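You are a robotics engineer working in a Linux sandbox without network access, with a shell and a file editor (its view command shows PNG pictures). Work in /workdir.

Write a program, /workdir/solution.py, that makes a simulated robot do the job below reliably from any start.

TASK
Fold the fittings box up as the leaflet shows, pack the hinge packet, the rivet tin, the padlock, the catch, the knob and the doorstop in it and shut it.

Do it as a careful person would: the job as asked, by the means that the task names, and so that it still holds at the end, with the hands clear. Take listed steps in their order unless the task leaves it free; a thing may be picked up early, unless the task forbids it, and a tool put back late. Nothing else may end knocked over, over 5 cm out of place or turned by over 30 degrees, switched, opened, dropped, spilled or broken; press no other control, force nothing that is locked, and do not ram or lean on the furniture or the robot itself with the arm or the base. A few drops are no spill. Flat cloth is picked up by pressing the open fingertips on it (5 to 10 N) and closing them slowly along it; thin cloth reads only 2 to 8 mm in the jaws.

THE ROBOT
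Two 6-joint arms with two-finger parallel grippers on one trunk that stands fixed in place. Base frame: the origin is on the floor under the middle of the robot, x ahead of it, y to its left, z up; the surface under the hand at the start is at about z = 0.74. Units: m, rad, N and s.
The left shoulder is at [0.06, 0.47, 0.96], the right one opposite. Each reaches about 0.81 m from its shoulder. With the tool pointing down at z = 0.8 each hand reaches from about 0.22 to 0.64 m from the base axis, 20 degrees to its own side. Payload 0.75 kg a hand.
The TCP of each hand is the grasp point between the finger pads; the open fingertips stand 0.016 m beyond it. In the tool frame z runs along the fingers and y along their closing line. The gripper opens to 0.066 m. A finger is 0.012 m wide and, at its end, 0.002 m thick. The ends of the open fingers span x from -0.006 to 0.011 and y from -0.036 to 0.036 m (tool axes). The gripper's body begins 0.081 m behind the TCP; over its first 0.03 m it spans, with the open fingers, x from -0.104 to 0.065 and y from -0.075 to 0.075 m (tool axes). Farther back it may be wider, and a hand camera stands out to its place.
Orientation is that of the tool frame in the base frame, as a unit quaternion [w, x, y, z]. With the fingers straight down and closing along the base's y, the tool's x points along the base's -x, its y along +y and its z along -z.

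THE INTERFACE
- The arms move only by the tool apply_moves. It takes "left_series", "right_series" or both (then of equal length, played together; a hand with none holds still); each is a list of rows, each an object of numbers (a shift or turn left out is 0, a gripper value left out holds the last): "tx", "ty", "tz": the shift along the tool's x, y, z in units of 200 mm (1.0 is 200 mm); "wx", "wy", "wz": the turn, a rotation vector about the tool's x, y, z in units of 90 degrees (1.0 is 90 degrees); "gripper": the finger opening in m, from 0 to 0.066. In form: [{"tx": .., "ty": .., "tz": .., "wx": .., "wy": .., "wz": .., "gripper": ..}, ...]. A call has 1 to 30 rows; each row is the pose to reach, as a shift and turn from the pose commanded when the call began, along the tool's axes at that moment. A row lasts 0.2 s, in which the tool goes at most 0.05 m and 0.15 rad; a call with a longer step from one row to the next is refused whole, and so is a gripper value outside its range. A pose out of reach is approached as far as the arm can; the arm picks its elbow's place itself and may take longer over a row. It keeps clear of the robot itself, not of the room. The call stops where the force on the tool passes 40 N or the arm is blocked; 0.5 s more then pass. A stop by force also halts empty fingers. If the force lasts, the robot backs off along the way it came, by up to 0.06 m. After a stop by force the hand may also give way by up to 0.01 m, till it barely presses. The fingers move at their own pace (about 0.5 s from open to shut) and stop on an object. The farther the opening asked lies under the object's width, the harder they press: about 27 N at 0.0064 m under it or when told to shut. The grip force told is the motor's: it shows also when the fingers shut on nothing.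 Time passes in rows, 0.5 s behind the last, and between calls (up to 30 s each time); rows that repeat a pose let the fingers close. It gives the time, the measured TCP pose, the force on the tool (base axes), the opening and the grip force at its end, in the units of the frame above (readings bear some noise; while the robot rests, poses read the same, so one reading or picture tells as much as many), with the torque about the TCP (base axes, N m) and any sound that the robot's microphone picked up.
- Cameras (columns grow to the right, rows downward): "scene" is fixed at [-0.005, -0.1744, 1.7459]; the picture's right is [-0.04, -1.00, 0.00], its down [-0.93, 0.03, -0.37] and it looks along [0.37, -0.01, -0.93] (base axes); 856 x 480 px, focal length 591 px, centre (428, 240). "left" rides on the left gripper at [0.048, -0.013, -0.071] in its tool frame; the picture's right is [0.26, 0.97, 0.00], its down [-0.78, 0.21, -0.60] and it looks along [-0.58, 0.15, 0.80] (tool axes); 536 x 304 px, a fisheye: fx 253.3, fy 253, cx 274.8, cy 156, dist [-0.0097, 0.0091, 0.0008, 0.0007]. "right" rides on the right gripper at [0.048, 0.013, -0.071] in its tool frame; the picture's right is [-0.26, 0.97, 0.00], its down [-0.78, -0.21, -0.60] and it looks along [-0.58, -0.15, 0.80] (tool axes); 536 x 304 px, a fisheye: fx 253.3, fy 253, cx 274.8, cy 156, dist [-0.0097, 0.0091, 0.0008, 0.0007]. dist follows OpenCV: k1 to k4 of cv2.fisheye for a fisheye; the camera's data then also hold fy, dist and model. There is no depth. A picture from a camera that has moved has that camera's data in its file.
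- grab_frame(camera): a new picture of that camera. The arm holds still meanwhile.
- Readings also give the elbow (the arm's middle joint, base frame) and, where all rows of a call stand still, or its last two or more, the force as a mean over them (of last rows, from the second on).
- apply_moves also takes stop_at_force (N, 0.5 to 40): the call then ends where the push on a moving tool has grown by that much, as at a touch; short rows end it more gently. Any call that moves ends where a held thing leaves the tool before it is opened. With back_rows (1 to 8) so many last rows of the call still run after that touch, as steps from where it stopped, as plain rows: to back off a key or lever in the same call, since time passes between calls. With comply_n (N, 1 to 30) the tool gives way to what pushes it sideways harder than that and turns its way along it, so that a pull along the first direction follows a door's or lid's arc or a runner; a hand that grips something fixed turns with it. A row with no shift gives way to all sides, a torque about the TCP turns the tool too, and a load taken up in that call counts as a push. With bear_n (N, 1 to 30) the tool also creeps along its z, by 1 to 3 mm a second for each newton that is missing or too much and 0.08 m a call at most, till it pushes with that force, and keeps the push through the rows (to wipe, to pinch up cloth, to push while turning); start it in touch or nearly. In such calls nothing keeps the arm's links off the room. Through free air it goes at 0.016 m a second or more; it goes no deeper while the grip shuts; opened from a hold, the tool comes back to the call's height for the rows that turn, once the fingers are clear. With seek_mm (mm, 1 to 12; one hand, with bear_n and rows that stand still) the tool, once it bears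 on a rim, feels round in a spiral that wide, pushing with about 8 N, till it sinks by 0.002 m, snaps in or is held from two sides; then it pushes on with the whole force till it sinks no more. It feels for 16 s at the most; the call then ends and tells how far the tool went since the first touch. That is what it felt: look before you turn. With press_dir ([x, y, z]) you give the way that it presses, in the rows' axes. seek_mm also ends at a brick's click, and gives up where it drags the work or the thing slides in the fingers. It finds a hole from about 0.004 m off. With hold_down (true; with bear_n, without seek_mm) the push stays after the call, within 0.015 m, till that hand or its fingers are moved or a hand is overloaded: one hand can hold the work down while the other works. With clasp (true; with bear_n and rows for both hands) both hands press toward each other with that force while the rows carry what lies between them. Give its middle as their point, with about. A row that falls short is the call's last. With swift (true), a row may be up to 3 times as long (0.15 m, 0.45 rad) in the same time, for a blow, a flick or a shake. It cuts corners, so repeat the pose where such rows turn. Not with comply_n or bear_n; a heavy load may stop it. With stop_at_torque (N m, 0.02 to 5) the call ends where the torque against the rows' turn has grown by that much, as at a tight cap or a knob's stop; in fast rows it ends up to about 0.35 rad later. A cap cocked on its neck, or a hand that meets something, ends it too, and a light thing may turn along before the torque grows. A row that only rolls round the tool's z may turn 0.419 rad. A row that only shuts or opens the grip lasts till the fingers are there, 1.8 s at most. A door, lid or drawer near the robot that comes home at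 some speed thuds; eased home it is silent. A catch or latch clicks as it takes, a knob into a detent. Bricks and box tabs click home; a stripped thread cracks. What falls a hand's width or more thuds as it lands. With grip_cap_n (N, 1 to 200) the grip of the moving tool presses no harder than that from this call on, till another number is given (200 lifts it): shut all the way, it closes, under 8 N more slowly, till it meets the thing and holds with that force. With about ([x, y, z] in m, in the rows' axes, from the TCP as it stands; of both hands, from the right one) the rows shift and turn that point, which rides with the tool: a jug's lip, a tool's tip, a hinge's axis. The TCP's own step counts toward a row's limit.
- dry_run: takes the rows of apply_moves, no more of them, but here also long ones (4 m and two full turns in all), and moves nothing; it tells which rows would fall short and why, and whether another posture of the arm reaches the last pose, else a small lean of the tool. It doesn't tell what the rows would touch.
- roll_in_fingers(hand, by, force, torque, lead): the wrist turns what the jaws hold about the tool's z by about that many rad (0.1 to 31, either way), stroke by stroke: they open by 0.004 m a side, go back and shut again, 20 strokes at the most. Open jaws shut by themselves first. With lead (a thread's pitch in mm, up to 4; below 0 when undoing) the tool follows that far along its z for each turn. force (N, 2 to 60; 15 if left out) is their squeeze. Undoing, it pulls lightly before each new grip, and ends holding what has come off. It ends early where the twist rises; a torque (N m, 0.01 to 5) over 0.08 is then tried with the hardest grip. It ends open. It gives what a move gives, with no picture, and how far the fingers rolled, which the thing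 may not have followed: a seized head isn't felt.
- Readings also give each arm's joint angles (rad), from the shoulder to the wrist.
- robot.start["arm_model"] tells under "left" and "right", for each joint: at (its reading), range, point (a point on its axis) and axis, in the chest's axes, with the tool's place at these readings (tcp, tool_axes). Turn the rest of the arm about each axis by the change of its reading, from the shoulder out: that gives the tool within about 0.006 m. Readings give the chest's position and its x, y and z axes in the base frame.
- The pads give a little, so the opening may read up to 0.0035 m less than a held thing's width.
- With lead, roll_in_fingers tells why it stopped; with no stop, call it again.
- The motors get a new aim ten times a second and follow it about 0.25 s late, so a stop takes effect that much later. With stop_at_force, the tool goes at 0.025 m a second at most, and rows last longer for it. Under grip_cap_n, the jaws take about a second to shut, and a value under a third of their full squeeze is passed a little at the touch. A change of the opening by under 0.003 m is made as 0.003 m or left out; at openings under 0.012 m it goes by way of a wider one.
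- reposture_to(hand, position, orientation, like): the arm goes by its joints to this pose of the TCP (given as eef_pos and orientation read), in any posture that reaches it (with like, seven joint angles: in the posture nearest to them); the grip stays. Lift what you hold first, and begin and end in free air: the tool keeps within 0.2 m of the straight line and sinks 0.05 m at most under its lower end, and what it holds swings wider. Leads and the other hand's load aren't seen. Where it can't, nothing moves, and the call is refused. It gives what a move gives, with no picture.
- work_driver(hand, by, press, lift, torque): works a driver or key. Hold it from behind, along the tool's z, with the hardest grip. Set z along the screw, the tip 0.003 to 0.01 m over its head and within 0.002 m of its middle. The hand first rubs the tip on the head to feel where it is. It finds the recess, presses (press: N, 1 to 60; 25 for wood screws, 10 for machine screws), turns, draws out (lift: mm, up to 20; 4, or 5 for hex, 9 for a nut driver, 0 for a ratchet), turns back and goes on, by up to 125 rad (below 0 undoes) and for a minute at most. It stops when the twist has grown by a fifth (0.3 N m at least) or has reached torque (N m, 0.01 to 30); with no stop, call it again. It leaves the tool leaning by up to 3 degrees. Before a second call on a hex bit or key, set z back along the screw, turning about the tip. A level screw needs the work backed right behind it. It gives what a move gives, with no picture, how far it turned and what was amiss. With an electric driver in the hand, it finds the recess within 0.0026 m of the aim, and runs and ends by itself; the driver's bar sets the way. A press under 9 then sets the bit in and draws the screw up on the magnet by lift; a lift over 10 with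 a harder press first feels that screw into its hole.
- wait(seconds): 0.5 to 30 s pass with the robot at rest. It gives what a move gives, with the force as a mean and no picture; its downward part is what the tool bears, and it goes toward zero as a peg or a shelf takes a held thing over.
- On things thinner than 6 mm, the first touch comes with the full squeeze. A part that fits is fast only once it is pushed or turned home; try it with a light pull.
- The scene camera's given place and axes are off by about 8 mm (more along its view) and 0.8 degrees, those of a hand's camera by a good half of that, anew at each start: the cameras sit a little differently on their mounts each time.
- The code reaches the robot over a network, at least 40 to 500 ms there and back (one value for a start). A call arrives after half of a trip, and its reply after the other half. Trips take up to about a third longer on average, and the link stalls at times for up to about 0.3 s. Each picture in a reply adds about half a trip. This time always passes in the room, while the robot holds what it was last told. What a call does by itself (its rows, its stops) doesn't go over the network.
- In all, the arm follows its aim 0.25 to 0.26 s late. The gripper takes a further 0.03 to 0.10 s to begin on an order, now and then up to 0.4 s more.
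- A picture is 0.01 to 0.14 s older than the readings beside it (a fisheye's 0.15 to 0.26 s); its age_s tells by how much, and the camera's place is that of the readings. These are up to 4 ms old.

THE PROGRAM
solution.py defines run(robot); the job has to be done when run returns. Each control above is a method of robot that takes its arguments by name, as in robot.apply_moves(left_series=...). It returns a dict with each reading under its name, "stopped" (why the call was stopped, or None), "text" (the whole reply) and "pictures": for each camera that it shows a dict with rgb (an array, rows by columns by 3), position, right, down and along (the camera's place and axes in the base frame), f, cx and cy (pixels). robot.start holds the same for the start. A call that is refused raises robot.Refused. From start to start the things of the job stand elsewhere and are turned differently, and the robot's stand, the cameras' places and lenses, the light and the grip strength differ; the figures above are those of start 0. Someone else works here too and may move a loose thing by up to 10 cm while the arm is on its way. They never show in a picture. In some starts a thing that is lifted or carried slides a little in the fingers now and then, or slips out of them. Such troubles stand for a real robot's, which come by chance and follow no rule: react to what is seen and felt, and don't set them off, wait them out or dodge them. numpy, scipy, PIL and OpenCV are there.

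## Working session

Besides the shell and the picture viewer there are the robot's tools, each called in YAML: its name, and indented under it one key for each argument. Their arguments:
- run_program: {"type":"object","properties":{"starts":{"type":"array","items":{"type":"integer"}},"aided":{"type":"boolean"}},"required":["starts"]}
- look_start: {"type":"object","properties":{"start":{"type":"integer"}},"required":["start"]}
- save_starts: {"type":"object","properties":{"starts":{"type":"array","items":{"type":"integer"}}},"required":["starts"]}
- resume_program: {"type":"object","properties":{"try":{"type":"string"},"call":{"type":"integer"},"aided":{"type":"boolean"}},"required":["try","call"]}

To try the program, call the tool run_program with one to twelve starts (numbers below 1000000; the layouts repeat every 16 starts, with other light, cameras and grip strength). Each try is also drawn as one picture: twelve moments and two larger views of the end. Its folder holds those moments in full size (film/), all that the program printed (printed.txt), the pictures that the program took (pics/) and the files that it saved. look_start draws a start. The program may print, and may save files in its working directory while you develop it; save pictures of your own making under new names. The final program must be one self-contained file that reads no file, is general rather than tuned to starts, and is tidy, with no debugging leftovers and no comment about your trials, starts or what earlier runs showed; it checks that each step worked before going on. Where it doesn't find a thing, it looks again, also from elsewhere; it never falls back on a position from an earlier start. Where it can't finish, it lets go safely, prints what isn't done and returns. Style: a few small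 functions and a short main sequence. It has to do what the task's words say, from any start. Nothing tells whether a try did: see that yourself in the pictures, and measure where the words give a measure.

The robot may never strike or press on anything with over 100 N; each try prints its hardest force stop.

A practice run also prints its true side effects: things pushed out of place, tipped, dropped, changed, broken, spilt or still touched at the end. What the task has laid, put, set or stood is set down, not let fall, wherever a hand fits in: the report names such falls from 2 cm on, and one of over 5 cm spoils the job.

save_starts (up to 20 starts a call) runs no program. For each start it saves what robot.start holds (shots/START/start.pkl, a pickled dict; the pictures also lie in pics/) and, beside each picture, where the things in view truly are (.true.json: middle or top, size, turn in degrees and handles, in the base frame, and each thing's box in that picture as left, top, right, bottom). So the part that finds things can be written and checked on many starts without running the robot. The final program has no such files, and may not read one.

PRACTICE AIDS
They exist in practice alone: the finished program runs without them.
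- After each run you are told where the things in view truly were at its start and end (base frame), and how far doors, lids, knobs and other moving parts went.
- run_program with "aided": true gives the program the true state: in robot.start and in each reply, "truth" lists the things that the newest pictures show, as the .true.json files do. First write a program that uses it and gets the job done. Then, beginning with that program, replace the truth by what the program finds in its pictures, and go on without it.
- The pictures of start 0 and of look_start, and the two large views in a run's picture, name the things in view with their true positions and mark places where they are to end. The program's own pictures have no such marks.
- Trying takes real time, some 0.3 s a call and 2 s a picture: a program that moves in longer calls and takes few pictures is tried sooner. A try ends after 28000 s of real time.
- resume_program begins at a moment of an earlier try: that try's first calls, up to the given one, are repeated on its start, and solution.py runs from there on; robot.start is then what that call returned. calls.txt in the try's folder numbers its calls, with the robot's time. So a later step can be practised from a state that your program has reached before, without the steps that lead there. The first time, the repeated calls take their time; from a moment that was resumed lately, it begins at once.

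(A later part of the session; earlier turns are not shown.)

```bash
cd /workdir && cat src/j_lid.py src/k_main.py dev/tail.py dev/m2.py dev/m3.py dev/build.py; ls runs | tail -30; cat dev/views.py
```

```text
# ---------------------------------------------------------------- the lid

def lid_goal(box, back, lid=0, reach=118, off=0, force=0):
    """The fingertips on the lid's outer face at some reach from its hinge; under a low lid, the fingers at its edge."""
    angles, axes = {'back': back, 'lid': lid}, tool(90, 45)
    p, panel = box.on('lid', (0, -125 - reach, -SKIN - off), angles)
    if back < 45:
        p = np.maximum(box.on('lid', (0, -264.8, -SKIN), angles)[0] + axes @ (5 + off, 0, 140 - reach), (-99, -999, 8))
    else:
        p -= 4.5 * axes[:, 0] * np.clip(8 * axes[:, 0] @ panel[:, 2], -1, 1)
    return Goal(box.point(p), box.axes @ axes, 40, box.axes @ panel[:, 2] * force)


def slope(box):
    return box.angle('back') + 0.73 * box.angle('lid')


def lift_lid(job):
    """Lifts the lid by its flap, so that it stays far enough off the bench for the fingers to get under it."""
    def goal(back, lid, flap, width, reach=22):
        p, _ = job.box.on('flap', (0, -263.3 - reach, 0), {'back': back, 'lid': lid, 'flap': flap})
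        return at(job.box, p, FLAP.axes(90 - back - lid - flap), width)

    def now():
        return [job.box.angle(name) for name in ('back', 'lid', 'flap')]

    arm = job.right
    hold(job, job.left, ON_FRONT_WALL)
    job.travel(arm, goal(*now(), 35, 60))
    job.settle(arm, 2)
    job.look(arm, scan={'flap': ()})
    job.move(arm, goal(*now(), 35))
    job.grip(arm, 0)
    job.move(arm, *(goal(*angles, 0) for angles in np.linspace(now(), (55, 12, 50), 7)), step=20)
    job.wait(4)
    dbg(state='lifted')
    job.move(arm, goal(25, 5, 60, 0))
    job.grip(arm, 35, 3)
    job.move(arm, goal(25, 5, 60, 35, 70))
    job.look(*job.arms, scan={'back': range(0, 37, 6), 'lid': (1,)})


def raise_lid(job):
    """Gets the right hand's fingers under the lid and pushes the back wall upright."""
    for _ in range(2):
        if slope(job.box) < 14:
            lift_lid(job)
    hold(job, job.left, ON_FRONT_WALL)
    job.travel(job.right, lid_goal(job.box, slope(job.box), reach=160))
    job.settle(job.right, 2)
    job.look(job.right, scan={'back': ()})
    job.move(job.right, lid_goal(job.box, slope(job.box)), step=8)
    job.move(job.right, *(lid_goal(job.box, a, force=0.7) for a in np.linspace(slope(job.box), 92, 12)), step=20)
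    dbg(state='raised')


def crease_back(job):
    """Stands the back wall up and keeps it there a while. It then leans back far enough for the packing."""
    raise_lid(job)
    job.wait(4)
    job.move(job.right, *(lid_goal(job.box, a) for a in (80, 65, 50, 40)), lid_goal(job.box, 33, reach=170), step=20)
    job.look(*job.arms, scan={'back': range(21, 58, 6), 'lid': (1,)})
    let_go(job)
    if slope(job.box) < 26:
        raise Failed('the back wall does not stay up')


def tuck_flap(job):
    """Tips the raised lid over, then backs the box with one hand while the other guides the flap in behind the wall."""
    def goal(lid, flap, reach=26, off=0, force=0, down=0):
        p, axes = job.box.on('flap', (0, -263.3 - reach, -SKIN - off), {'back': 90, 'lid': lid, 'flap': flap})
        return at(job.box, p, FRONT.axes(45), 31, FRONT.finger, axes[:, 2] * force - UP * down)

    def behind(v, z=39, force=0):
        return at(job.box, (0, v, z), tool(90, 45), push=(0, force, 0))

    left, right = job.arms
    job.move(right, *(lid_goal(job.box, 90, a, force=1.5) for a in (10, 20, 30, 40, 50, 62)), step=15)
    right.holding = True
    let_go(job, left)
    job.move(left, at(job.box, (0, 125, 100), tool(-90, 45), 40))
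    job.settle(right, 2)
    job.look(left, scan={'back': (90,), 'lid': (54, 62, 70), 'flap': (50, 65)})
    lid, flap = job.box.angle('lid'), job.box.angle('flap')
    job.travel(left, goal(lid, flap, 60, 30))
    job.move(left, goal(lid, flap, off=12))
    job.settle(left, 2)
    job.look(left, scan={'lid': (), 'flap': ()})
    lid, flap = job.box.angle('lid'), job.box.angle('flap')
    job.move(left, goal(lid + 2, flap + 3, force=1), step=5)
    job.move(right, lid_goal(job.box, 90, lid, off=15), behind(-100, 70), behind(-95))
    job.move(right, behind(-82, force=2), step=5)
    job.settle(right, 2)
    dbg(state='backed')
    job.move(left, *(goal(64, a, force=1 + 3 * ramp(a, 60, 100)) for a in np.linspace(flap + 10, 118, 5)), step=8)
    dbg(state='118')
    job.move(left, goal(70, 118, force=4, down=1.5), goal(78, 116, force=4, down=1.5), step=6)
    dbg(state='78')
    job.move(left, at(job.box, (0, 75, 60), FRONT.axes(45), 31, FRONT.finger), step=5)
    job.move(left, at(job.box, (0, 120, 110), FRONT.axes(45), 31), also=[behind(-82)], step=10)
    job.look(left, scan={'lid': range(36, 91, 9), 'flap': (70, 95)})


def press_lid(job):
    """Presses the lid home near its front edge."""
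    def goal(z, force=0):
        return at(job.box, (0, 52, z), FRONT.axes(20), 0, push=(0, 0, -force))

    job.move(job.left, goal(110))
    job.move(job.left, goal(54, 4), goal(54, 12), step=8)
    job.wait(6)
    dbg(state='home')
    job.move(job.left, goal(90), at(job.box, (0, 130, 120), FRONT.axes(20), 40),
             also=[at(job.box, (0, -130, 60), tool(90, 45))], step=10)
    job.right.holding = None
    job.wait(5)
    job.look(*job.arms, scan={'lid': range(44, 99, 8), 'flap': (85,)})
# ---------------------------------------------------------------- the job

def stations(job):
    """Where the box is to lie for the side walls, the front wall, the lid's panels and the back wall."""
    edge = MAP[job.room.bench & (abs(MAP[..., 1]) < 10)][:, 0].min()
    return vec((np.clip(edge + 162, 400, 422), 75, 0), (390, 40, 0), (np.clip(edge + 150, 392, 410), 95, 0), (385, 10, 0))


def get_ready(job):
    calibrate(job, [(-60, 10, 0), (-20, 40, 90), (-130, 40, -90), (-30, 40, -90)])


def make_room(job):
    clear_way(job, stations(job))
    drag(job, stations(job)[0])
    calibrate(job, [(30, 40, -90), (0, 10, 0), (-100, 15, -45), (-80, 40, 90)])


def fold_sides(job):
    drag(job, stations(job)[0])
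    for crease in SIDES:
        fold(job, job.left, ON_BASE, crease, 151, 6, 79)


def fold_front_ears(job):
    drag(job, stations(job)[1])
    for name in ('near front ear', 'far front ear'):
        fold_ear(job, job.left, BEHIND_BASE, name, 133, 64)


def fold_front(job):
    drag(job, stations(job)[1])
    fold(job, job.left, BEHIND_BASE, FRONT, 97, 6, 38, force=5.5)
    if job.box.angle('top') < 30:
        prefold_wall(job)


def lock_front(job):
    roll_wall(job)
    job.locked = seat_tabs(job)
    if not job.locked:
        job.look(*job.arms, scan={'front': (40, 55, 90), 'top': (50, 70), 'inner': (10, 55, 105)})
        raise Failed('the tabs do not click')
    job.box.angles.update(dict.fromkeys(WALLS, 90), top=80, inner=100)


def fold_lid_panels(job):
    drag(job, stations(job)[2])
    for crease, u in zip(WINGS, (-30, 30)):
        fold(job, job.right, ON_LID[u], crease, 172, 1.5, 88)
    fold(job, job.right, BY_LID_HINGE, FLAP, 112, 3, 52)


def fold_back_ears(job):
    drag(job, stations(job)[3])
    for name in ('near back ear', 'far back ear'):
        fold_ear(job, job.right, ON_FRONT_WALL, name, 146, 78)


def pack_all(job):
    survey(job)
    for name in FITTINGS:
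        pack(job, name)


def shut(job):
    raise_lid(job)
    tuck_flap(job)
    if job.box.angle('lid') < 68:
        raise Failed('the flap has not gone in')
    press_lid(job)
    if job.box.angle('lid') < 85:
        raise Failed('the lid does not stay shut')


STEPS = {'finding the box': get_ready, 'making room': make_room, 'the side walls': fold_sides,
         'the front ears': fold_front_ears, 'the front wall': fold_front, 'locking the front wall': lock_front,
         'the wings and the flap': fold_lid_panels, 'the back ears': fold_back_ears, 'the back wall': crease_back,
         'packing': pack_all, 'shutting the lid': shut}


def withdraw(job):
    """Lets go of the box and takes both hands out of the way."""
    for arm in job.arms:
        arm.holding = None
        arm.rest()
        if arm.tip[2] < BENCH + 120:
            job.grip(arm, min(arm.width + 15, OPEN))
            job.move(arm, arm.goal.backed(40), arm.goal.backed(40).raised(30), step=15)
    job.park()


def attempt(job, step, tries=4):
    """Does a step; after a failure it lets go, looks at everything anew and tries again."""
    for k in range(tries):
        try:
            if k:
                withdraw(job)
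                survey(job, upset=True)
            step(job)
            return True
        except Failed as trouble:
            print('Trouble:', trouble)
            dbg(failed=trouble)
    return False


def run(robot):
    job, left = Job(robot), list(STEPS)
    while left and attempt(job, STEPS[left[0]]):
        left.pop(0)
    attempt(job, withdraw)
    print('Not done: ' + ', '.join(left) if left else 'The box is folded, packed and shut.')
import pickle,glob,time,os,sys
np.set_printoptions(suppress=True,linewidth=200,precision=1)
TRUE={'front':'front wall','top':'wall top','inner':'inner wall','back':'back wall','lid':'lid','flap':'lid flap','far side':'left side','near side':'right side','far front ear':'left front ear','near front ear':'right front ear','far back ear':'left back ear','near back ear':'right back ear','far wing':'left lid wing','near wing':'right lid wing'}
def say(*a):
    with open('log.txt','a') as f: print(*a,file=f)
class D: truth={}; n=0; job=None; log=[]; pics=0; quiet=False
def tbox():
    t=D.truth.get('fittings box')
    return t and Box(t['centre'][0]*1000,t['centre'][1]*1000,t['yaw']%360-180,{k:D.truth[n]['now'] for k,n in TRUE.items() if n in D.truth})
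def tplace(k):
    t=D.truth.get(k)
    if not t: return None
    c=np.array(t['centre'])*1000; c[2]=BENCH
    if k=='padlock': c=c-12*yawed(t['yaw'])[:,0]
    return vec(*c,t['yaw'])
def take(r):
    for t in r.get('truth',[]): D.truth[t['name'].replace('fittings box ','')]=t
_call=Rig.call
def call(self,control,**a):
    if D.job is not self: D.job=self; take(self.robot.start)
    try: r=_call(self,control,**a)
    except Failed as e: D.n+=1; raise
    D.n+=1; take(r)
    for h in('left','right'):
        F=r.get(h+'_wrist_force')
        if F is not None and norm(F)>30 and control=='apply_moves': say('   force',D.n,h,np.round(F),sys._getframe(3).f_code.co_name)
    for l in r['text'].split('\n'):
        if l and not l.startswith(('left_','right_','chest','time_s','left joints','right joints','taken','stops so far')): say('   !!',D.n,l[:200])
    return r
Rig.call=call
_view=Job.view
def view(self,arm=None):
    v=_view(self,arm); v.n=D.n
    D.log.append(dict(n=D.n,cam=arm.name if arm else 'scene',position=v.position,axes=v.axes,free=np.packbits(v.free),box=(self.box.place.copy(),dict(self.box.angles)),truth=dict(D.truth),places=dict(self.places),errors=self.errors.copy(),
        arms={a.name:dict(q=a.joints,reading=a.reading,tip=a.tip,axes=a.axes,position=a.position,width=a.width) for a in self.arms},caller=sys._getframe(2).f_code.co_name))
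    return v
Job.view=view
def save(): pickle.dump(D.log,open('views.pkl','wb'))
SHORT={'front':'F','top':'T','inner':'I','back':'B','lid':'L','flap':'P','far side':'fs','near side':'ns','far front ear':'ffe','near front ear':'nfe','far back ear':'fbe','near back ear':'nbe','far wing':'fw','near wing':'nw'}
def hands(j):
    t=tbox() or j.box
    return ' '.join(f"{a.name[0]}{np.round(t.local(a.tip)).astype(int)}e{np.round((a.tip-a.goal.tip)@t.axes).astype(int)}w{a.width:.0f}" for a in j.arms if norm(a.goal.tip-a.park.tip)>60)
def dbg(**k):
    j=D.job; T=f"{D.n} t{j.reply['time_s']:.0f}"
    for key,v in k.items():
        t=tbox()
        if key=='route':
            if v[2]>3: say('   route',D.n+1,v[0],v[1],round(v[2]),v[3])
        elif key=='sight': say(T,'sight',v[0] and v[0].name,f'{v[2].share:.2f}',v[2].cameras[0][:3],np.degrees(v[2].cameras[0][3:]))
        elif key=='misfit': D.misfit=v
        elif key=='found': pass
        elif key=='look':
            arms,hinge,f=v; b=f.box; D.log[-1]['fit']=(b.place.copy(),dict(b.angles))
            for l in D.log[-max(len(arms),1):]: l['fit']=(b.place.copy(),dict(b.angles)); l['hinge']=hinge; l['group']=D.n
            names=[n for n in SHORT if (hinge and n in hinge) or (t and abs(b.angle(n)-t.angle(n))>5)]
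            say(T,'look',''.join(a.name[0] for a in arms) or 'S',sys._getframe(2).f_code.co_name,f'{f.share:.2f}',np.round(b.place).astype(int),b.place-t.place if t else '',*[f"{SHORT[n]}={b.angle(n):.0f}/{t.angle(n) if t else 0:.0f}" for n in names])
        elif key=='item':
            p=tplace(v[0]); e=v[1]-p if p is not None and v[1] is not None else None
            if e is not None: tn=FITTINGS[v[0]].turns; e[3]=(e[3]+tn/2)%tn-tn/2 if tn else 0
            if sys._getframe(1).f_code.co_name!='survey' or v[2]<0.55 or (e is not None and norm(e[:2])>15): say(T,'item',v[0],None if v[1] is None else np.round(v[1]).astype(int),f'{v[2]:.2f}',e)
        elif key=='plan':
            c=v[2]; say(T,'plan',v[0],f'{v[1]:.1f}',c and (c.arm.name,np.round(c.take.axes[:,2],2).tolist(),np.round(c.place).astype(int).tolist()))
        elif key=='state':
            if D.aided:
                j.view(); t=tbox()
            say(T,'state',v,*([np.round(t.place).astype(int)]+[f'{SHORT[n]}={a:.0f}' for n,a in t.angles.items() if abs(a)>3 and not(j.locked and n in WALLS and abs(a-90)<4)] if t else []),hands(j))
        elif key=='failed':
            import traceback
            say(T,'FAILED',v,[f'{f.name}:{f.lineno}' for f in traceback.extract_tb(v.__traceback__)[1:]],hands(j))
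        else: say(T,key,v)
def checkpoint(job,k):
    r,rep=job.robot,job.reply; job.robot=None; job.reply={a:b for a,b in rep.items() if a!='pictures'}
    pickle.dump((job,D.n,D.truth),open(f'ck{k}.pkl','wb')); job.robot,job.reply=r,rep
    say(f"==== step {k} call {D.n} t{rep['time_s']:.0f} cpu{time.process_time():.0f}",time.strftime('%H:%M'),list(STEPS)[k] if k<len(STEPS) else 'end')
def restore(robot,states=True):
    D.aided='truth' in robot.start and states; t=robot.start['time_s']; job,first=Job(robot),0
    if t>1:
        for f in sorted(glob.glob('/workdir/runs/*/log.txt'),reverse=True):
            for k,n,tt in re.findall(r'==== step (\d+) call (\d+) t(\d+)',open(f).read()):
                if abs(int(tt)-t)<1.1 and not first and os.path.exists(f.replace('log.txt',f'ck{k}.pkl')):
                    j,n,truth=pickle.load(open(f.replace('log.txt',f'ck{k}.pkl'),'rb'))
                    if all(np.allclose(j.reply[h+'_joint angles'],robot.start[h+'_joint angles'],atol=0.004) for h in('left','right')):
                        job,D.n,D.truth,first=j,n,truth,int(k); job.robot=robot; say('restored',f,k)
        assert first
    D.job=job; take(robot.start)
    return job,first
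def devrun(robot,last=99,tries=4,states=True,begun=None):
    job,first=begun or restore(robot,states)
    try:
        for k in range(first,min(last+1,len(STEPS))):
            checkpoint(job,k)
            if not attempt(job,list(STEPS.values())[k],tries): print('stopped in step',k); return job
        checkpoint(job,k+1)
        if k+1==len(STEPS): attempt(job,withdraw); print('done')
    finally: save()
    return job
def corner(arm,crease,box):
    c=vec(-4.5*np.clip(8*arm.axes[2,0],-1,1),crease.finger*arm.width/2,0); p=box.local(arm.tip+arm.axes@c)-crease.point
    return vec(p@crease.outward-crease.reach,p@crease.axis,p[2]+SKIN)
def trial(job,arm,crease,force=10,tilt=7,down=5,rows=1,lean=None,extra=0.2,top=19,pre=0):
    c=deepcopy(crease); c.axes=lambda t: Crease.axes(c,tilt)
    if lean is not None: c.upright=tool(np.degrees(np.arctan2(crease.upright[1,2],crease.upright[0,2])),lean)
    held=job.other(arm).goal
    def braced(a): return held.pushing(job.box.axes@c.outward*0.5*force*np.cos(np.radians(a)))
    job.travel(arm,c.goal(job.box,0,beyond=5).raised(8)); job.settle(arm,1); job.look(arm); box=job.box; t0=tbox()
    job.move(arm,c.goal(box,0,beyond=4).raised(3),c.goal(box,0,beyond=4,lift=-down),step=2); p0=corner(arm,c,box)
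    job.move(arm,c.goal(box,0,inward=force,lift=-down),also=[braced(0)],step=2); p1=corner(arm,c,box)
    if pre: job.move(arm,c.goal(box,0,inward=force,lift=0)); p1=corner(arm,c,box)
    A=np.linspace(0,top,rows+1)[1:]
    job.move(arm,*(c.goal(box,a,behind=1,inward=force,lift=spring(c.length,a,c.reach)+force*extra) for a in A),also=[braced(a) for a in A],step=30,hold=3); p2=corner(arm,c,box)
    job.view(arm); t=tbox(); a=t.angle(c.name)
    z=t.on({'front':'inner'}.get(c.name,c.name),(*(c.point+c.outward*c.reach)[:2],-SKIN),{})[0][2]
    say('TRIAL',c.name,dict(force=force,tilt=tilt,down=down,rows=rows,lean=lean,extra=extra,pre=pre),p0,p1,p2,f'angle {a:.1f} slip {p2[2]-p0[2]-z:.1f}',t.place-t0.place)
    job.move(arm,c.goal(box,top),c.goal(box,top,beyond=15),also=[held])
def run(robot):
    job=devrun(robot,0,0)
    try:
        clear_way(job,stations(job)[:1]); drag(job,stations(job)[0])
        V=[{},dict(force=6),dict(tilt=0),dict(tilt=20),dict(rows=5),dict(extra=0),dict(force=6,tilt=20,extra=0),dict(pre=1),dict(force=14),dict(lean=0)]
        for c,how,f in((SIDES[0],ON_BASE,None),(SIDES[1],ON_BASE,None),(FRONT,BEHIND_BASE,0.55)):
            drag(job,stations(job)[0]); hold(job,job.right,how)
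            for v in V:
                v=dict(v)
                if f: v['force']=v.get('force',10)*f
                if 'lean' in v and c is SIDES[0]: v['lean']=40
                try: trial(job,job.left,c,**v)
                except Failed as e: say('F',e); withdraw(job); hold(job,job.right,how)
    finally: save()
def corner(arm,crease,box):
    c=vec(-4.5*np.clip(8*arm.axes[2,0],-1,1),crease.finger*arm.width/2,0); p=box.local(arm.tip+arm.axes@c)-crease.point
    return vec(p@crease.outward-crease.reach,p@crease.axis,p[2]+SKIN)
def trial(job,arm,crease,force=10,tilt=12,down=(5,5,5),rows=1,extra=2,top=12,brace=0.5,wait=0):
    c=deepcopy(crease); c.scoop=tilt
    held=job.other(arm).goal
    def braced(a): return held.pushing(job.box.axes@c.outward*brace*force*np.cos(np.radians(a)))
    job.travel(arm,c.goal(job.box,0,beyond=5).raised(8)); job.settle(arm,1); job.look(arm); box=job.box; t0=tbox()
    job.move(arm,c.goal(box,0,beyond=4).raised(3),c.goal(box,0,beyond=4,lift=-down[0]),step=2); p0=corner(arm,c,box)
    job.move(arm,c.goal(box,0,inward=force,lift=-down[1]),c.goal(box,0,inward=force,lift=-down[2]),also=[braced(0)],step=2); p1=corner(arm,c,box)
    if wait: job.wait(wait)
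    A=np.linspace(0,top,rows+1)[1:]
    job.move(arm,*(c.goal(box,a,behind=1,inward=force,lift=spring(c.length,a,c.reach)+extra) for a in A),also=[braced(a) for a in A],step=30); p2=corner(arm,c,box)
    job.view(arm); t=tbox(); a=t.angle(c.name)
    z=t.on({'front':'inner'}.get(c.name,c.name),(*(c.point+c.outward*c.reach)[:2],-SKIN),{})[0][2]
    say('TRIAL',c.name,f'f{force} t{tilt} d{down} r{rows} x{extra} b{brace}',p0,p1,p2,f'angle {a:.1f} slip {p2[2]-p0[2]-z:.1f}',t.place-t0.place)
    job.move(arm,c.goal(box,top),c.goal(box,top,beyond=15),also=[held])
def run(robot):
    job,k=restore(robot)
    if k==5: return devrun(robot,6,1,begun=(job,k))
    try:
        hold(job,job.right,ON_BASE)
        V=[dict(down=(5,3,1),extra=1),{},dict(tilt=7),dict(down=(5,5,0)),dict(force=13),dict(force=13,down=(5,3,1),extra=1),dict(tilt=20),dict(down=(3,3.5,3.5)),dict(tilt=3,force=13),dict(tilt=20,force=13,down=(8,8,8))]
        for v in V:
            try: trial(job,job.left,SIDES[1],**v)
            except Failed as e: say('F',e); withdraw(job); hold(job,job.right,ON_BASE)
    finally: save()
import glob,sys,re
src=''.join(open(f).read().rstrip('\n')+'\n\n\n' for f in sorted(glob.glob('/workdir/src/[a-z]_*.py'))).rstrip('\n')+'\n'
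if sys.argv[1:]==['final']:
    open('/workdir/solution.py','w').write(''.join(l for l in src.splitlines(True) if 'dbg(' not in l))
else:
    open('/workdir/dev/built.py','w').write(src+'\n'+open('/workdir/dev/tail.py').read())
    open('/workdir/solution.py','w').write("import sys; sys.path.insert(0,'/workdir/dev')\nimport built\nfrom built import *\n"+open(sys.argv[1]).read())
057_start3
058_start3
059_start0
059_start7
060_start1
060_start10
060_start2
060_start4
060_start6
060_start8
060_start9
061_start0
061_start3
062_start0
062_start3
062_start5
062_start8
063_start1
063_start3
063_start5
064_start0
064_start3
064_start5
064_start8
065_start5
066_start3
067_start3
068_start3
069_start3
070_start3
from lib import *
def load(run):
    d=glob.glob(f'/workdir/runs/{run}*')[0]; L=pickle.load(open(d+'/views.pkl','rb'))
    fs={int(f.split('/')[-1].split('_')[0]):f for f in glob.glob(d+'/pics/*.png')}
    fs=[f for n,f in sorted(fs.items()) if n]
    for l,f in zip(L,fs[-len(L):]): l['f']=f; assert l['cam'] in f,(l['n'],f)
    return L
def getview(l):
    v=View(loadpic(l['f'])); v.position,v.axes=l['position'],l['axes']; v.free=np.unpackbits(l['free'])[:v.free.size].reshape(v.free.shape); return v
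def tbox(l):
    T=l['truth']; t=T['fittings box']
    return Box(t['centre'][0]*1000,t['centre'][1]*1000,t['yaw']%360-180,{k:T[n]['now'] for k,n in TRUE.items() if n in T})
def tplace(l,k):
    t=l['truth'].get(k)
    if not t: return None
    c=np.array(t['centre'])*1000; c[2]=BENCH
    if k=='padlock': c=c-12*yawed(t['yaw'])[:,0]
    return vec(*c,t['yaw'])
if __name__=='__main__':
    L=load(sys.argv[1]); sel=sys.argv[2] if len(sys.argv)>2 else ':'
    L=eval(f'L[{sel}]') if ':' in sel else [l for l in L if l['n'] in eval(f'[{sel}]')]
    T=[]
    for l in L:
        v=getview(l); b=l.get('fit'); im=overlay(v,Box(*b[0],b[1]) if b and len(sys.argv)<5 else None,mask=False)
        if l['cam']=='scene': im=im[90:394,130:666].copy()
        T.append(label(im,f"{l['n']} {l['cam']} {l['caller']}"))
    sheet(T,int(sys.argv[3]) if len(sys.argv)>3 else 3)
```

```bash
cd /workdir && cat dev/job.py
```

```text
from ctl import *
from vis import *
Z=A(0,0,1); OPEN=0.066
OTHER={'left':'right','right':'left'}
def see(b,*cams):
    for c in cams: b.pic(c)
    t=b.truth['fittings box']; c=np.array(t['centre']); c[2]=0.74; b.frame=c,Rz(t['yaw']-180)
    b.ang={n:b.truth[k]['now'] for n,k in TRUE.items() if k in b.truth}
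def st(b,tag,*names):
    t=b.truth['fittings box']; c,B=b.frame
    print(f"{tag!s:9s} t{b.last['time_s']:.0f} box {t['centre'][0]*1000:.0f},{t['centre'][1]*1000:.0f},{t['centre'][2]*1000-741:.0f},{t['yaw']:.0f}/{t['tilt']}",' '.join(f"{n}={b.truth[TRUE[n]]['now']:.0f}" for n in names if TRUE[n] in b.truth),
          *[f"{h[0]}{np.round(1000*B.T@(a.tip-c)).astype(int)} e{np.round(1000*B.T@(a.tip-a.aim[0])).astype(int)} F{np.round(B.T@a.F).astype(int)}" for h,a in b.arm.items()])
def G(b,p,R,w=OPEN,side=0,F=(0,0,0)):
    """goal in the box frame (mm)"""
    B=b.frame[1]; R=B@R
    return (b.P(*p)-R@A(-0.0045*np.clip(R[2,0]*8,-1,1),side*w/2,0),R,w,B@np.array(F,float))
def raised(g,z): return (g[0]+Z*z,g[1],g[2])
def rise(b,*hands,z=0.84):
    b.move({h:[(A(*b.arm[h].aim[0][:2],max(z,b.arm[h].aim[0][2])),b.arm[h].aim[1])] for h in hands})
def above(a,g,z):
    while z>g[0][2]:
        p=A(*g[0][:2],z)
        if a.kin.ik(p-g[1]@TIP,g[1])[1]<1e-4: return p
        z-=0.01
    return g[0]
def over(b,z=0.84,**goals):
    for h,g in goals.items():
        a=b.arm[h]; o=balls(b.arm[OTHER[h]],b.arm[OTHER[h]].q); end=(above(a,g,z),g[1],g[2]); start=(above(a,a.aim,z),a.aim[1]); best=[]
        for out in(0,0.05,0.1,0.15,0.2):
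            d=A(0,out*(1 if h=='left' else -1),0); way=[start]+([(start[0]+d,start[1]),(end[0]+d,end[1])] if out else [])+[end]
            Q=[a.kin.ik(w[0]-w[1]@TIP,w[1])[0] for w in way]
            c=min(gap(balls(a,p+(q-p)*t),o) for p,q in zip(Q,Q[1:]) for t in np.linspace(0,1,9))
            best.append((min(c,0.02)-out/100,way))
        way=max(best,key=lambda t:t[0])[1]; a.bias=np.zeros(6)
        if a.aim[0][2]<z-0.005: b.move({h:way[:1]})
        for w in way[1:]: b.movej({h:w})
def park(b,*hands): over(b,**{h:PARK[h]+(OPEN,) for h in hands})
def hold(b,h,p,R,N=17,w=OPEN,z=3,fv=0):
    g=G(b,(*p,z),R,w); over(b,**{h:g}); b.move({h:[raised(g,0.006)]}); b.settle([h],tol=0.003,n=2)
    g=G(b,(*p,z),R,w,F=(0,fv,-N)); b.move({h:[g[:3],g]},step=0.003); return g
def drag(b,h,p,R,x,y,yaw=180,N=10,g=None):
    g=g or hold(b,h,p,R,N); see(b,h); a=b.arm[h]; c,B=b.frame; T=Rz(yaw-180)@B.T; tip=A(x,y,0.74)+T@(a.tip-c); tip[2]=a.aim[0][2]; R=T@a.R; d=tip-a.tip
    f=0.37*(N+4)*d/np.linalg.norm(d); b.frame=A(x,y,0.74),Rz(yaw-180)
    b.move({h:[(a.aim[0],a.aim[1],g[2],g[3]+f),(tip,R,g[2],g[3]+f)]},step=0.012,turn=0.05)
    for i in range(3):
        e=(tip-a.tip)*A(1,1,0)
        if np.linalg.norm(e)<0.003: break
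        b.move({h:[(a.aim[0]+e,R,g[2],g[3]+f)]})
    st(b,'dragged'); b.move({h:[(tip,R,g[2],g[3]),(tip,R),(tip+Z*0.02,R)]})
def spring(L,th,r): return 1.08*L*np.radians(max(min(th,21),0.45*th))/r
def ramp(x,a,b): return float(np.clip((x-a)/(b-a),0,1))
class Hinge:
    def __init__(s,name,p,e,r,L,az,lean=30):
        s.name=name; s.p=A(*p,1.5); s.e=A(*e,0); s.r=r; s.L=L; s.R0=tool(az,lean); s.side=np.sign(s.R0[:,1]@s.e)
    def R(s,phi): return rv(np.cross(Z,s.e)*np.radians(phi))@s.R0
    def axes(s,th):
        c,n=np.cos(np.radians(th)),np.sin(np.radians(th)); return s.e*c+Z*n,Z*c-s.e*n
    def at(s,b,th,dr=0,f=0,t=0,d=0,n=1.5):
        phi=7+18*ramp(th,50,100); rad,nor=s.axes(th); p=s.p+rad*(s.r+dr)-nor*n-d*s.axes(max(th,94-phi))[0]; p[2]=max(p[2],0)
        return G(b,p,s.R(phi),OPEN-0.036*ramp(th,95,135),s.side,nor*t-rad*f)
def pry(b,H,h,g,f=10,top=40):
    o=OTHER[h]; B=b.frame[1]
    def counter(f): return g[:3]+(g[3]+B@H.e*0.5*f,)
    th=b.ang[H.name]; a=H.at(b,0,dr=5); over(b,**{h:a}); b.move({h:[raised(a,0.003)]}); b.settle([h]); see(b,h)
    b.move({h:[H.at(b,0,dr=4,t=-3,n=3)]},step=0.002)
    b.move({h:[H.at(b,0,f=f,t=-2)],o:[counter(f)]},step=0.002); st(b,'in',H.name)
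    T=(top/2,top); b.move({h:[H.at(b,th,f=f,t=spring(H.L,th,H.r)+f/5,n=1) for th in T],o:[counter(f*np.cos(np.radians(th))) for th in T]},step=0.03,hold=5); st(b,'pried',H.name)
    b.move({h:[H.at(b,top),H.at(b,top,dr=15)],o:[g]}); see(b,h); st(b,'set',H.name)
def bend(b,H,h,end,dwell=6,d=14,show=()):
    th=b.ang[H.name]; b.move({h:[H.at(b,max(th,30),dr=15),H.at(b,th,dr=6,d=d)]},step=0.015); b.settle([h],tol=0.002)
    T=np.linspace(th,end,int((end-th)/10)+2)
    b.move({h:[H.at(b,t,f=150/H.r*ramp(t,80,40),t=spring(H.L,t,H.r-d),d=d) for t in T]},step=0.015); st(b,'bent',H.name,*show); b.settle([h],tol=0.002); b.wait(dwell); st(b,'bent',H.name,*show)
    b.arm[h].bias=np.zeros(6); b.move({h:[H.at(b,t,d=d) for t in np.linspace(end,0.6*end-15,8)]}); rise(b,h,z=0.79+H.r/1000); see(b,h); st(b,'rest',H.name,*show)
def crease(b,H,h,g,end,f=10,**kw):
    for i in range(4):
        if b.ang[H.name]<9: pry(b,H,h,g,f)
    bend(b,H,h,end,**kw)
def roll_over(b):
    H=Hinge('front',(0,74.1),(0,1),105.9,195,0,10); names=('front','top','inner','near_fear','far_fear')
    def at(f,rho,r=38,shut=False,back=0):
        top=min(rho,90); p,n=on(b,'inner',0,131.9+r,-1.5-back,front=f,top=top,inner=rho-top); phi=20*ramp(rho,160,110); p[2]=max(p[2],20)
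        w=(77+33/np.tan(np.radians(f))-p[1])/np.cos(np.radians(phi))/1000 if shut else OPEN
        return G(b,p,H.R(phi),min(w,OPEN),-H.side,n*2)
    f,rho=b.ang['front'],b.ang['top']+b.ang['inner']
    g=at(f,rho,40,back=20); b.movej({'left':raised(g,0.05)}); b.move({'left':[g]})
    b.move({'left':[at(f+(70-f)*t,rho+(85-rho)*t,40) for t in np.linspace(0,1,5)]},step=0.015); st(b,85,*names)
    b.move({'left':[at(72,100),at(75,112)]},step=0.01); st(b,112,*names)
    b.move({'left':[at(75,112,shut=True),at(82,112,shut=True),at(90,112,shut=True)]},step=0.005); st(b,112,*names)
    b.move({'left':[at(90,t,shut=True) for t in(120,135,150)]},step=0.01); b.pic('right'); st(b,150,*names)
    b.move({'left':[G(b,(0,76,10),H.R(0),0.034,H.side)]},step=0.005); st(b,'low',*names)
    b.move({'left':[G(b,(0,76,10),H.R(0),w,H.side) for w in(0.030,0.026,0.022,0.018,0.014,0.010)]+[G(b,(0,71,10),H.R(0),0)]},hold=5); st(b,'shut',*names); print(b.L.width)
    b.move({'left':[G(b,(0,71,10),H.R(0),0.016)]},hold=2); b.move({'left':[G(b,(0,71,26),H.R(0),0.016)]},step=0.006)
    b.move({'left':[G(b,(0,71,26),H.R(0),0)]},hold=5); st(b,'shut',*names); print(b.L.width)
    b.move({'left':[G(b,(0,71,26),H.R(0),0)]},hold=3,grip_cap_n=8)
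    b.move({'left':[G(b,(0,71,16),H.R(0),0,F=(0,0,-8))]},hold=2,step=0.002); st(b,'slid',*names)
    b.move({'left':[G(b,(0,71,16),H.R(0),0)]},hold=4,grip_cap_n=200); st(b,'held',*names)
def carry(b,x,y,yaw=180):
    a=b.L; c,B=b.frame; T=Rz(yaw-180)@B.T; tip=A(x,y,0.74)+T@(a.aim[0]-c); R=T@a.aim[1]
    b.move({'left':[(a.aim[0]+Z*0.004,a.aim[1]),(tip+Z*0.004,R)]},step=0.012,turn=0.05); b.settle(['left']); b.move({'left':[(tip,R)]}); see(b,'left'); st(b,'carried',*ROLL[:3])
def let_go(b,h):
    b.move({h:[b.arm[h].aim+(0.03,)]},hold=2); rise(b,h)
def on(b,panel,u,v,z,**ang):
    R,t=frames({**b.ang,**ang}); k=NAMES.index(panel); return R[k]@A(u,v,z)+t[k]*1000+Z*1.5,R[k][:,2]
def ear_goal(b,name,e,w=0.012,f=0,up=0,gap=1.5):
    su=1 if name.startswith('far') else -1; sv=1 if 'fear' in name else -1; k=NAMES.index(name)
    p,n=on(b,name,su*(96.4+22+up),sv*(70.7+49),-gap,**{name:e}); E=frames({**b.ang,name:e})[0][k]
    z=-su*E[:,0]
    if su>0: out=A(0.7,-0.7*sv,0); z=z+0.22*(out@E[:,1])*E[:,1]+0.18*max(out@n,0)*n; z/=np.linalg.norm(z)
    x=sv*E[:,1]; x=x-z*(x@z); x/=np.linalg.norm(x)
    return b.P(*(p+n*w*500)),b.frame[1]@np.c_[x,np.cross(z,x),z],w,b.frame[1]@n*f
def ear(b,name,h,end=138):
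    at=lambda *a,**k:ear_goal(b,name,*a,**k)
    e=b.ang[name]; over(b,**{h:at(e,0.03,up=60,gap=15)}); b.move({h:[at(e,0.03,up=40,gap=15)]}); b.settle([h],tol=0.002); see(b,h)
    b.move({h:[at(e,0.03,gap=15),at(e,0.012,gap=5)]})
    b.move({h:[at(t,f=spring(60,t,48)) for t in np.linspace(e,end,19)]},step=0.015,turn=0.14)
    b.settle([h],tol=0.002); b.wait(6); st(b,'ear',name,name.split('_')[0])
    b.move({h:[at(t) for t in np.linspace(end,0.6*end,6)]+[at(0.6*end,0.024,gap=12)]},turn=0.14); rise(b,h); see(b,h); st(b,'rest',name,name.split('_')[0])
SIDES=[Hinge('far',(96.4,15),(1,0),51.4,141,-90,30),Hinge('near',(-96.4,15),(-1,0),51.4,141,-90,12)]
WINGS=[Hinge('far_wing',(92.3,-205),(1,0),43.2,126,90,30),Hinge('near_wing',(-92.3,-205),(-1,0),43.2,126,90,12)]
FRONT=Hinge('front',(0,74.1),(0,1),105.9,195,0,8)
FLAP=Hinge('flap',(0,-263.3),(0,-1),42.8,175,0,8)
BACK=Hinge('back',(0,-74.1),(0,-1),190.7,193,0,8)
HR=tool(90,45); HL=tool(-90,45)
ROLL=('front','top','inner','near','far','near_fear','far_fear')
def prefold(b,low=20,tilt=-35):
    H=Hinge('front',(0,74.1),(0,1),105.9,195,0,10)
    def at(f,phi,w,r=48,n=2):
        p,_=on(b,'front',0,74.1+r,n,front=f); return G(b,p,H.R(phi),w,-H.side)
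    f=b.ang['front']
    b.movej({'left':at(f,90-f,0.03,r=125,n=15)}); b.move({'left':[at(f,90-f,0.03,n=15),at(f,90-f,0.008,n=4)]}); st(b,'caged',*ROLL)
    for t in((0.2,0.4),(0.6,0.8),(0.9,1)):
        b.move({'left':[at(f+(low-f)*x,90-f+(tilt-90+f)*x,0.008) for x in t]}); b.pic('right'); st(b,'turn',*ROLL)
    b.settle(['left'],tol=0.002); b.wait(6); st(b,'dwell',*ROLL); b.arm['left'].bias=np.zeros(6)
    b.move({'left':[at(30,-10,0.008),at(40,0,0.008),at(40,0,0.03,n=10)]}); rise(b,'left',z=0.86); see(b,'left','right'); st(b,'rest',*ROLL)

LID=('back','lid','flap','near_wing','far_wing','near_bear','far_bear','near','far')
def lid_goal(b,back,lid=0,s=118,off=0,f=0,lean=45):
    R=tool(90,lean); c,n=on(b,'lid',0,-264.8,-1.5,back=back,lid=lid); p,_=on(b,'lid',0,-125-s,-1.5-off,back=back,lid=lid)
    if back<45: p=c+R[:,2]*(140-s)+R[:,0]*(5+off); p[2]=max(p[2],8); return b.P(*p),b.frame[1]@R,0.04,b.frame[1]@n*f
    x=R[:,0]*np.clip((R[:,0]@n)*8,-1,1)*4.5
    return b.P(*(p-x)),b.frame[1]@R,0.04,b.frame[1]@n*f
def raise_lid(b,end=92):
    th=b.ang['back']+0.73*b.ang['lid']; g=lid_goal(b,th,s=160); over(b,right=g); b.move({'right':[g]}); b.settle(['right'],tol=0.002); see(b,'right')
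    b.move({'right':[lid_goal(b,th)]},step=0.008); st(b,'under',*LID)
    for T in(np.linspace(th,40,4),(50,60,70),(80,end)):
        b.move({'right':[lid_goal(b,t,f=0.7) for t in T]},step=0.02); b.pic('left'); st(b,T[-1],*LID)
def lift_lid(b,top=55):
    H=Hinge('flap',(0,-263.3),(0,-1),42.8,175,0,8)
    def at(back,lid,flap,w,r=22):
        p,_=on(b,'flap',0,-263.3-r,0,back=back,lid=lid,flap=flap); return G(b,p,H.R(90-back-lid-flap),w)
    fl=b.ang['flap']; over(b,right=at(0,0,fl,0.035,60)); b.move({'right':[at(0,0,fl,0.035,55)]}); b.settle(['right'],tol=0.002); see(b,'right')
    b.move({'right':[at(0,0,fl,0.035)]}); b.move({'right':[at(0,0,fl,0)]},hold=3); st(b,'pinched',*LID[:3]); print(b.R.width)
    b.move({'right':[at(top*t,12*min(1,3*t),fl+(50-fl)*t,0) for t in np.linspace(0,1,7)]},step=0.02); st(b,'lifted',*LID[:3]); b.wait(4)
    b.move({'right':[at(25,5,60,0)]}); b.move({'right':[at(25,5,60,0.035)]},hold=2); b.move({'right':[at(25,5,60,0.035,70)]}); see(b,'right'); st(b,'rest',*LID)
SPOTS={'hinge packet':(-52,-22),'knob':(-52,39),'padlock':(-2,-30),'doorstop':(-2,30),'rivet tin':(50,-35),'catch':(50,22)}
def reach(h,tip,R):
    k=Kin(h); q,e=k.ik(tip-R@TIP,R); w=np.linalg.norm(tip-R@TIP-R[:,2]*HAND-k.S)
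    return min((0.604-w)*1000-10,(1.221-q[1]-0.05)*300,(q[4]-0.25)*300,(3.05-abs(q[5])-0.1)*300,(2.9-abs(q[3]))*300)
def pack(b,name):
    h='left' if b.truth[name]['centre'][1]>0 else 'right'; a=b.arm[h]; sg=1 if h=='left' else -1
    for i in range(3):
        t=b.truth[name]; c=np.array(t['centre']); c[2]=0.74; W=t['size'][1]; opts=[]
        azs=[t['yaw']+k*180 for k in(-1,0,1)] if t['size'][0]>W+0.003 else range(-120,121,15)
        for az in azs:
            for lean in(0,5,10,15,20,25,30,35,40):
                R=tool(az,lean); T=b.frame[1]@Rz(-90*sg-az); tip=c+Z*0.006-R[:,0]*0.0045+R[:,2]*A(1,1,0)*0.006; goal=b.P(*SPOTS[name],3)+T@(tip-c)
                m=min(reach(h,tip,R),reach(h,tip+Z*0.06,R),reach(h,goal,T@R),reach(h,goal+Z*0.1,T@R))
                opts.append((min(m,15)-lean*0.2-abs(az)*0.01,az,lean,tip,R,goal,T@R))
        m,az,lean,tip,R,goal,Rg=max(opts,key=lambda o:o[0]); w=min(OPEN,W+0.024); print(name,np.round(c,3),t['yaw'],t['size'],'az',az,'lean',lean,round(m))
        if i==0: over(b,z=0.96 if h=='right' else 0.84,**{h:(tip+Z*0.04,R,w)})
        b.move({h:[(tip+Z*0.035,R,w)]}); b.settle([h],tol=0.002); b.pic(h)
        if np.linalg.norm((np.array(b.truth[name]['centre'])-c)[:2])<0.002: break
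    b.move({h:[(tip,R,w)]}); b.move({h:[(tip,R,0)]},hold=4); print(name,'width',a.width,np.round(1000*(a.tip-tip)))
    b.move({h:[(tip+Z*0.05,R,0)]},carry=True); b.pic(h); R=Rg
    over(b,z=0.96 if h=='right' else 0.84,**{h:(goal,R,0)}); b.move({h:[(goal+Z*0.04,R,0)]}); b.settle([h],tol=0.002); b.pic(h)
    b.move({h:[(goal+Z*0.008,R,0),(goal-Z*0.001,R,0)]},step=0.008); b.move({h:[(goal-Z*0.001,R,a.width+0.009)]},hold=3); rise(b,h); see(b,h)
    t=b.truth[name]; print(name,np.round(1000*b.frame[1].T@(np.array(t['centre'])-b.frame[0])),t['yaw'],t['tilt']); st(b,'packed',*LID[:3])
def flap_goal(b,lid,flap,r=33,off=0,f=0):
    R=tool(-90,45); p,n=on(b,'flap',0,-263.3-r,-1.5-off,back=90,lid=lid,flap=flap); x=R[:,0]*np.clip((R[:,0]@n)*8,-1,1)*4.5
    return b.P(*(p-x)),b.frame[1]@R,0.04,b.frame[1]@n*f
def shut(b):
    g=hold(b,'left',(0,69),HL,w=0.04,z=55,fv=-3); see(b,'left')
    th=b.ang['back']+0.73*b.ang['lid']; a=lid_goal(b,th,s=160); over(b,z=0.96,right=a); b.move({'right':[a]}); b.settle(['right'],tol=0.002); see(b,'right')
    b.move({'right':[lid_goal(b,th)]},step=0.008); b.move({'right':[lid_goal(b,t,f=0.7) for t in(40,50,60,70,80,90)]},step=0.02); b.pic('left'); st(b,90,*LID)
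    for T in((10,20,30),(40,),(50,)):
        b.move({'right':[lid_goal(b,90,t,f=1.5) for t in T]},step=0.015); b.pic('left'); st(b,T[-1],*LID)
    return g
def tuck(b,g):
    b.move({'left':[g[:3],G(b,(0,130,90),HL,0.04),G(b,(0,120,125),HL,0.04)]}); b.move({'right':[lid_goal(b,90,62,f=1.5)]},step=0.015); b.settle(['right'],tol=0.002); see(b,'left'); st(b,62,*LID)
    fl=b.ang['flap']; b.move({'left':[flap_goal(b,62,fl,off=12)]}); b.settle(['left'],tol=0.002); see(b,'left'); st(b,'at',*LID[:3])
    for T in((fl,fl+10,fl+20),(max(fl+20,95),),(105,115)):
        b.move({'left':[flap_goal(b,62,t,f=3) for t in T]},step=0.008); b.pic('left'); st(b,T[-1],*LID[:3])
    b.move({'left':[flap_goal(b,71,109,f=3)],'right':[lid_goal(b,90,71,f=2)]},step=0.006); b.pic('left'); st(b,71,*LID[:3])
    b.move({'right':[lid_goal(b,90,78,f=3)]},step=0.006); b.pic('left'); st(b,78,*LID[:3])
    b.move({'left':[G(b,(0,110,80),HL,0.04)]},step=0.01); b.pic('left'); st(b,'left',*LID[:3])
    b.move({'right':[lid_goal(b,90,90,f=4),lid_goal(b,90,90,f=12)]},step=0.006); b.pic('left'); st(b,'home',*LID); b.wait(6)
    b.move({'right':[lid_goal(b,90,90,off=40)]},step=0.01); b.pic('left'); st(b,'free',*LID); b.wait(10); b.pic('left'); st(b,'free',*LID)
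def flat(b,H,h,end=172,dwell=1,d=14,N=6):
    th=b.ang[H.name]; b.move({h:[H.at(b,max(th,30),dr=15),H.at(b,th,dr=6,d=d)]},step=0.015); b.settle([h],tol=0.002)
    T=np.linspace(th,end,int((end-th)/10)+2)
    b.move({h:[H.at(b,t,f=150/H.r*ramp(t,80,40),t=spring(H.L,t,H.r-d)*(1-0.4*ramp(t,90,150))+N*ramp(t,150,172),d=d) for t in T]},step=0.015); st(b,'bent',H.name)
    if dwell: b.wait(dwell); st(b,'bent',H.name)
    b.arm[h].bias=np.zeros(6); b.move({h:[H.at(b,t,d=d) for t in np.linspace(end,0.6*end-15,8)]}); rise(b,h,z=0.79+H.r/1000); see(b,h); st(b,'rest',H.name)
def tuck(b,g):
    b.move({'left':[g[:3],G(b,(0,125,100),HL,0.04),G(b,(0,115,125),HL,0.04)]}); b.settle(['right'],tol=0.002); see(b,'left'); st(b,62,*LID)
    fl=b.ang['flap']; lid=b.ang['lid']; b.move({'left':[flap_goal(b,lid,fl,off=12)]}); b.settle(['left'],tol=0.002); see(b,'left'); st(b,'at',*LID[:3])
    for T in((fl,fl+10,fl+20),(90,),(100,110)):
        b.move({'left':[flap_goal(b,lid,t,f=3) for t in T]},step=0.008); b.pic('left'); st(b,T[-1],*LID[:3])
    b.move({'left':[flap_goal(b,71,106,f=3)],'right':[lid_goal(b,90,72,f=2)]},step=0.006); b.pic('left'); st(b,71,*LID[:3])
    b.move({'right':[lid_goal(b,90,77,f=3)]},step=0.006); b.pic('left'); st(b,78,*LID[:3])
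    b.move({'left':[G(b,(0,110,80),HL,0.04)]},step=0.01); b.pic('left'); st(b,'left',*LID[:3])
    b.move({'right':[lid_goal(b,90,90,f=4),lid_goal(b,90,90,f=12)]},step=0.006); b.pic('left'); st(b,'home',*LID); b.wait(6)
    b.move({'right':[lid_goal(b,90,90,off=60)]},step=0.01); b.pic('left'); st(b,'free',*LID); b.wait(10); b.pic('left'); st(b,'free',*LID)
def tuck(b,g):
    b.move({'left':[g[:3],G(b,(0,125,100),HL,0.04),G(b,(0,115,135),HL,0.04)]}); b.settle(['right'],tol=0.002); see(b,'left'); st(b,62,*LID)
    fl=b.ang['flap']; lid=b.ang['lid']; r=27; b.move({'left':[flap_goal(b,lid,fl,r,off=12)]}); b.settle(['left'],tol=0.002); see(b,'left'); st(b,'at',*LID[:3])
    b.move({'left':[flap_goal(b,lid+2,fl+3,r,f=1)]},step=0.005)
    b.move({'right':[lid_goal(b,90,lid,off=15),G(b,(0,-100,70),HR),G(b,(0,-95,39),HR)]}); see(b,'right','left'); st(b,'away',*LID[:3])
    b.move({'right':[G(b,(0,-75.6-6.4,39),HR,F=(0,2,0))]},step=0.005); b.settle(['right'],tol=0.002); see(b,'right','left'); st(b,'stop',*LID[:3])
    for T in((fl+10,fl+20),(90,),(100,107)):
        b.move({'left':[flap_goal(b,64,t,r,f=2+5*ramp(t,60,100)) for t in T],'right':[G(b,(0,-75.6-6.4,39),HR,F=(0,2+4*ramp(t,60,100),0)) for t in T]},step=0.008); b.pic('left'); st(b,T[-1],*LID[:3])
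    b.move({'left':[flap_goal(b,70,107,r,f=7),flap_goal(b,76,104,r,f=7)]},step=0.006); b.pic('left'); st(b,76,*LID[:3])
    b.move({'left':[G(b,(0,75,62),HL,0.04),G(b,(0,130,100),HL,0.04)],'right':[G(b,(0,-75.6-6.4,39),HR)]},step=0.01); b.wait(2); b.pic('left'); st(b,'left',*LID[:3])
    b.move({'left':[G(b,(0,90,120),HL,0.04),G(b,(0,45,100),HL,0.04)]}); b.move({'left':[G(b,(0,52,54),HL,0.04,F=(0,0,-4)),G(b,(0,52,54),HL,0.04,F=(0,0,-12))]},step=0.008); b.pic('left'); st(b,'home',*LID); b.wait(6)
    b.move({'left':[G(b,(0,52,60),HL,0.04),G(b,(0,130,120),HL,0.04)],'right':[G(b,(0,-130,60),HR)]},step=0.01); b.pic('left'); st(b,'free',*LID); b.wait(10); b.pic('left'); b.pic('right'); st(b,'free',*LID)
def flap_goal(b,lid,flap,r=26,off=0,f=0,down=0,w=0.031):
    p,n=on(b,'flap',0,-263.3-r,-1.5-off,back=90,lid=lid,flap=flap)
    return G(b,p,FRONT.R(45),w,FRONT.side,n*f-Z*down)
def tuck(b,g):
    b.move({'left':[g[:3],G(b,(0,125,100),HL,0.04)]}); b.settle(['right'],tol=0.002); see(b,'left'); st(b,62,*LID)
    fl=b.ang['flap']; lid=b.ang['lid']; b.movej({'left':flap_goal(b,lid,fl,r=60,off=30)}); b.move({'left':[flap_goal(b,lid,fl,off=12)]}); b.settle(['left'],tol=0.002); see(b,'left'); st(b,'at',*LID[:3])
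    b.move({'left':[flap_goal(b,lid+2,fl+3,f=1)]},step=0.005)
    b.move({'right':[lid_goal(b,90,lid,off=15),G(b,(0,-100,70),HR),G(b,(0,-95,39),HR)]}); see(b,'right','left'); st(b,'away',*LID[:3])
    b.move({'right':[G(b,(0,-75.6-6.4,39),HR,F=(0,2,0))]},step=0.005); b.settle(['right'],tol=0.002); see(b,'right','left'); st(b,'stop',*LID[:3])
    for T in((fl+10,fl+20),(90,),(100,118)):
        b.move({'left':[flap_goal(b,64,t,f=1+3*ramp(t,60,100)) for t in T]},step=0.008); b.pic('left'); st(b,T[-1],*LID[:3])
    for l,t in((70,118),(78,116)):
        b.move({'left':[flap_goal(b,l,t,f=4,down=1.5)]},step=0.006); b.pic('left'); st(b,l,*LID[:3])
    b.move({'left':[G(b,(0,75,60),FRONT.R(45),0.031,FRONT.side)]},step=0.005); b.pic('left'); st(b,'out',*LID[:3])
    b.move({'left':[G(b,(0,120,110),FRONT.R(45),0.031)],'right':[G(b,(0,-75.6-6.4,39),HR)]},step=0.01); b.wait(2); b.pic('left'); st(b,'left',*LID[:3])
    R=FRONT.R(20); b.move({'left':[G(b,(0,45,110),R,0)]}); b.move({'left':[G(b,(0,52,54),R,0,F=(0,0,-4)),G(b,(0,52,54),R,0,F=(0,0,-12))]},step=0.008); b.pic('left'); st(b,'home',*LID); b.wait(6)
    b.move({'left':[G(b,(0,52,90),R,0),G(b,(0,130,120),R,0.04)],'right':[G(b,(0,-130,60),HR)]},step=0.01); b.pic('left'); st(b,'free',*LID); b.wait(10); b.pic('left'); b.pic('right'); st(b,'free',*LID)
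```

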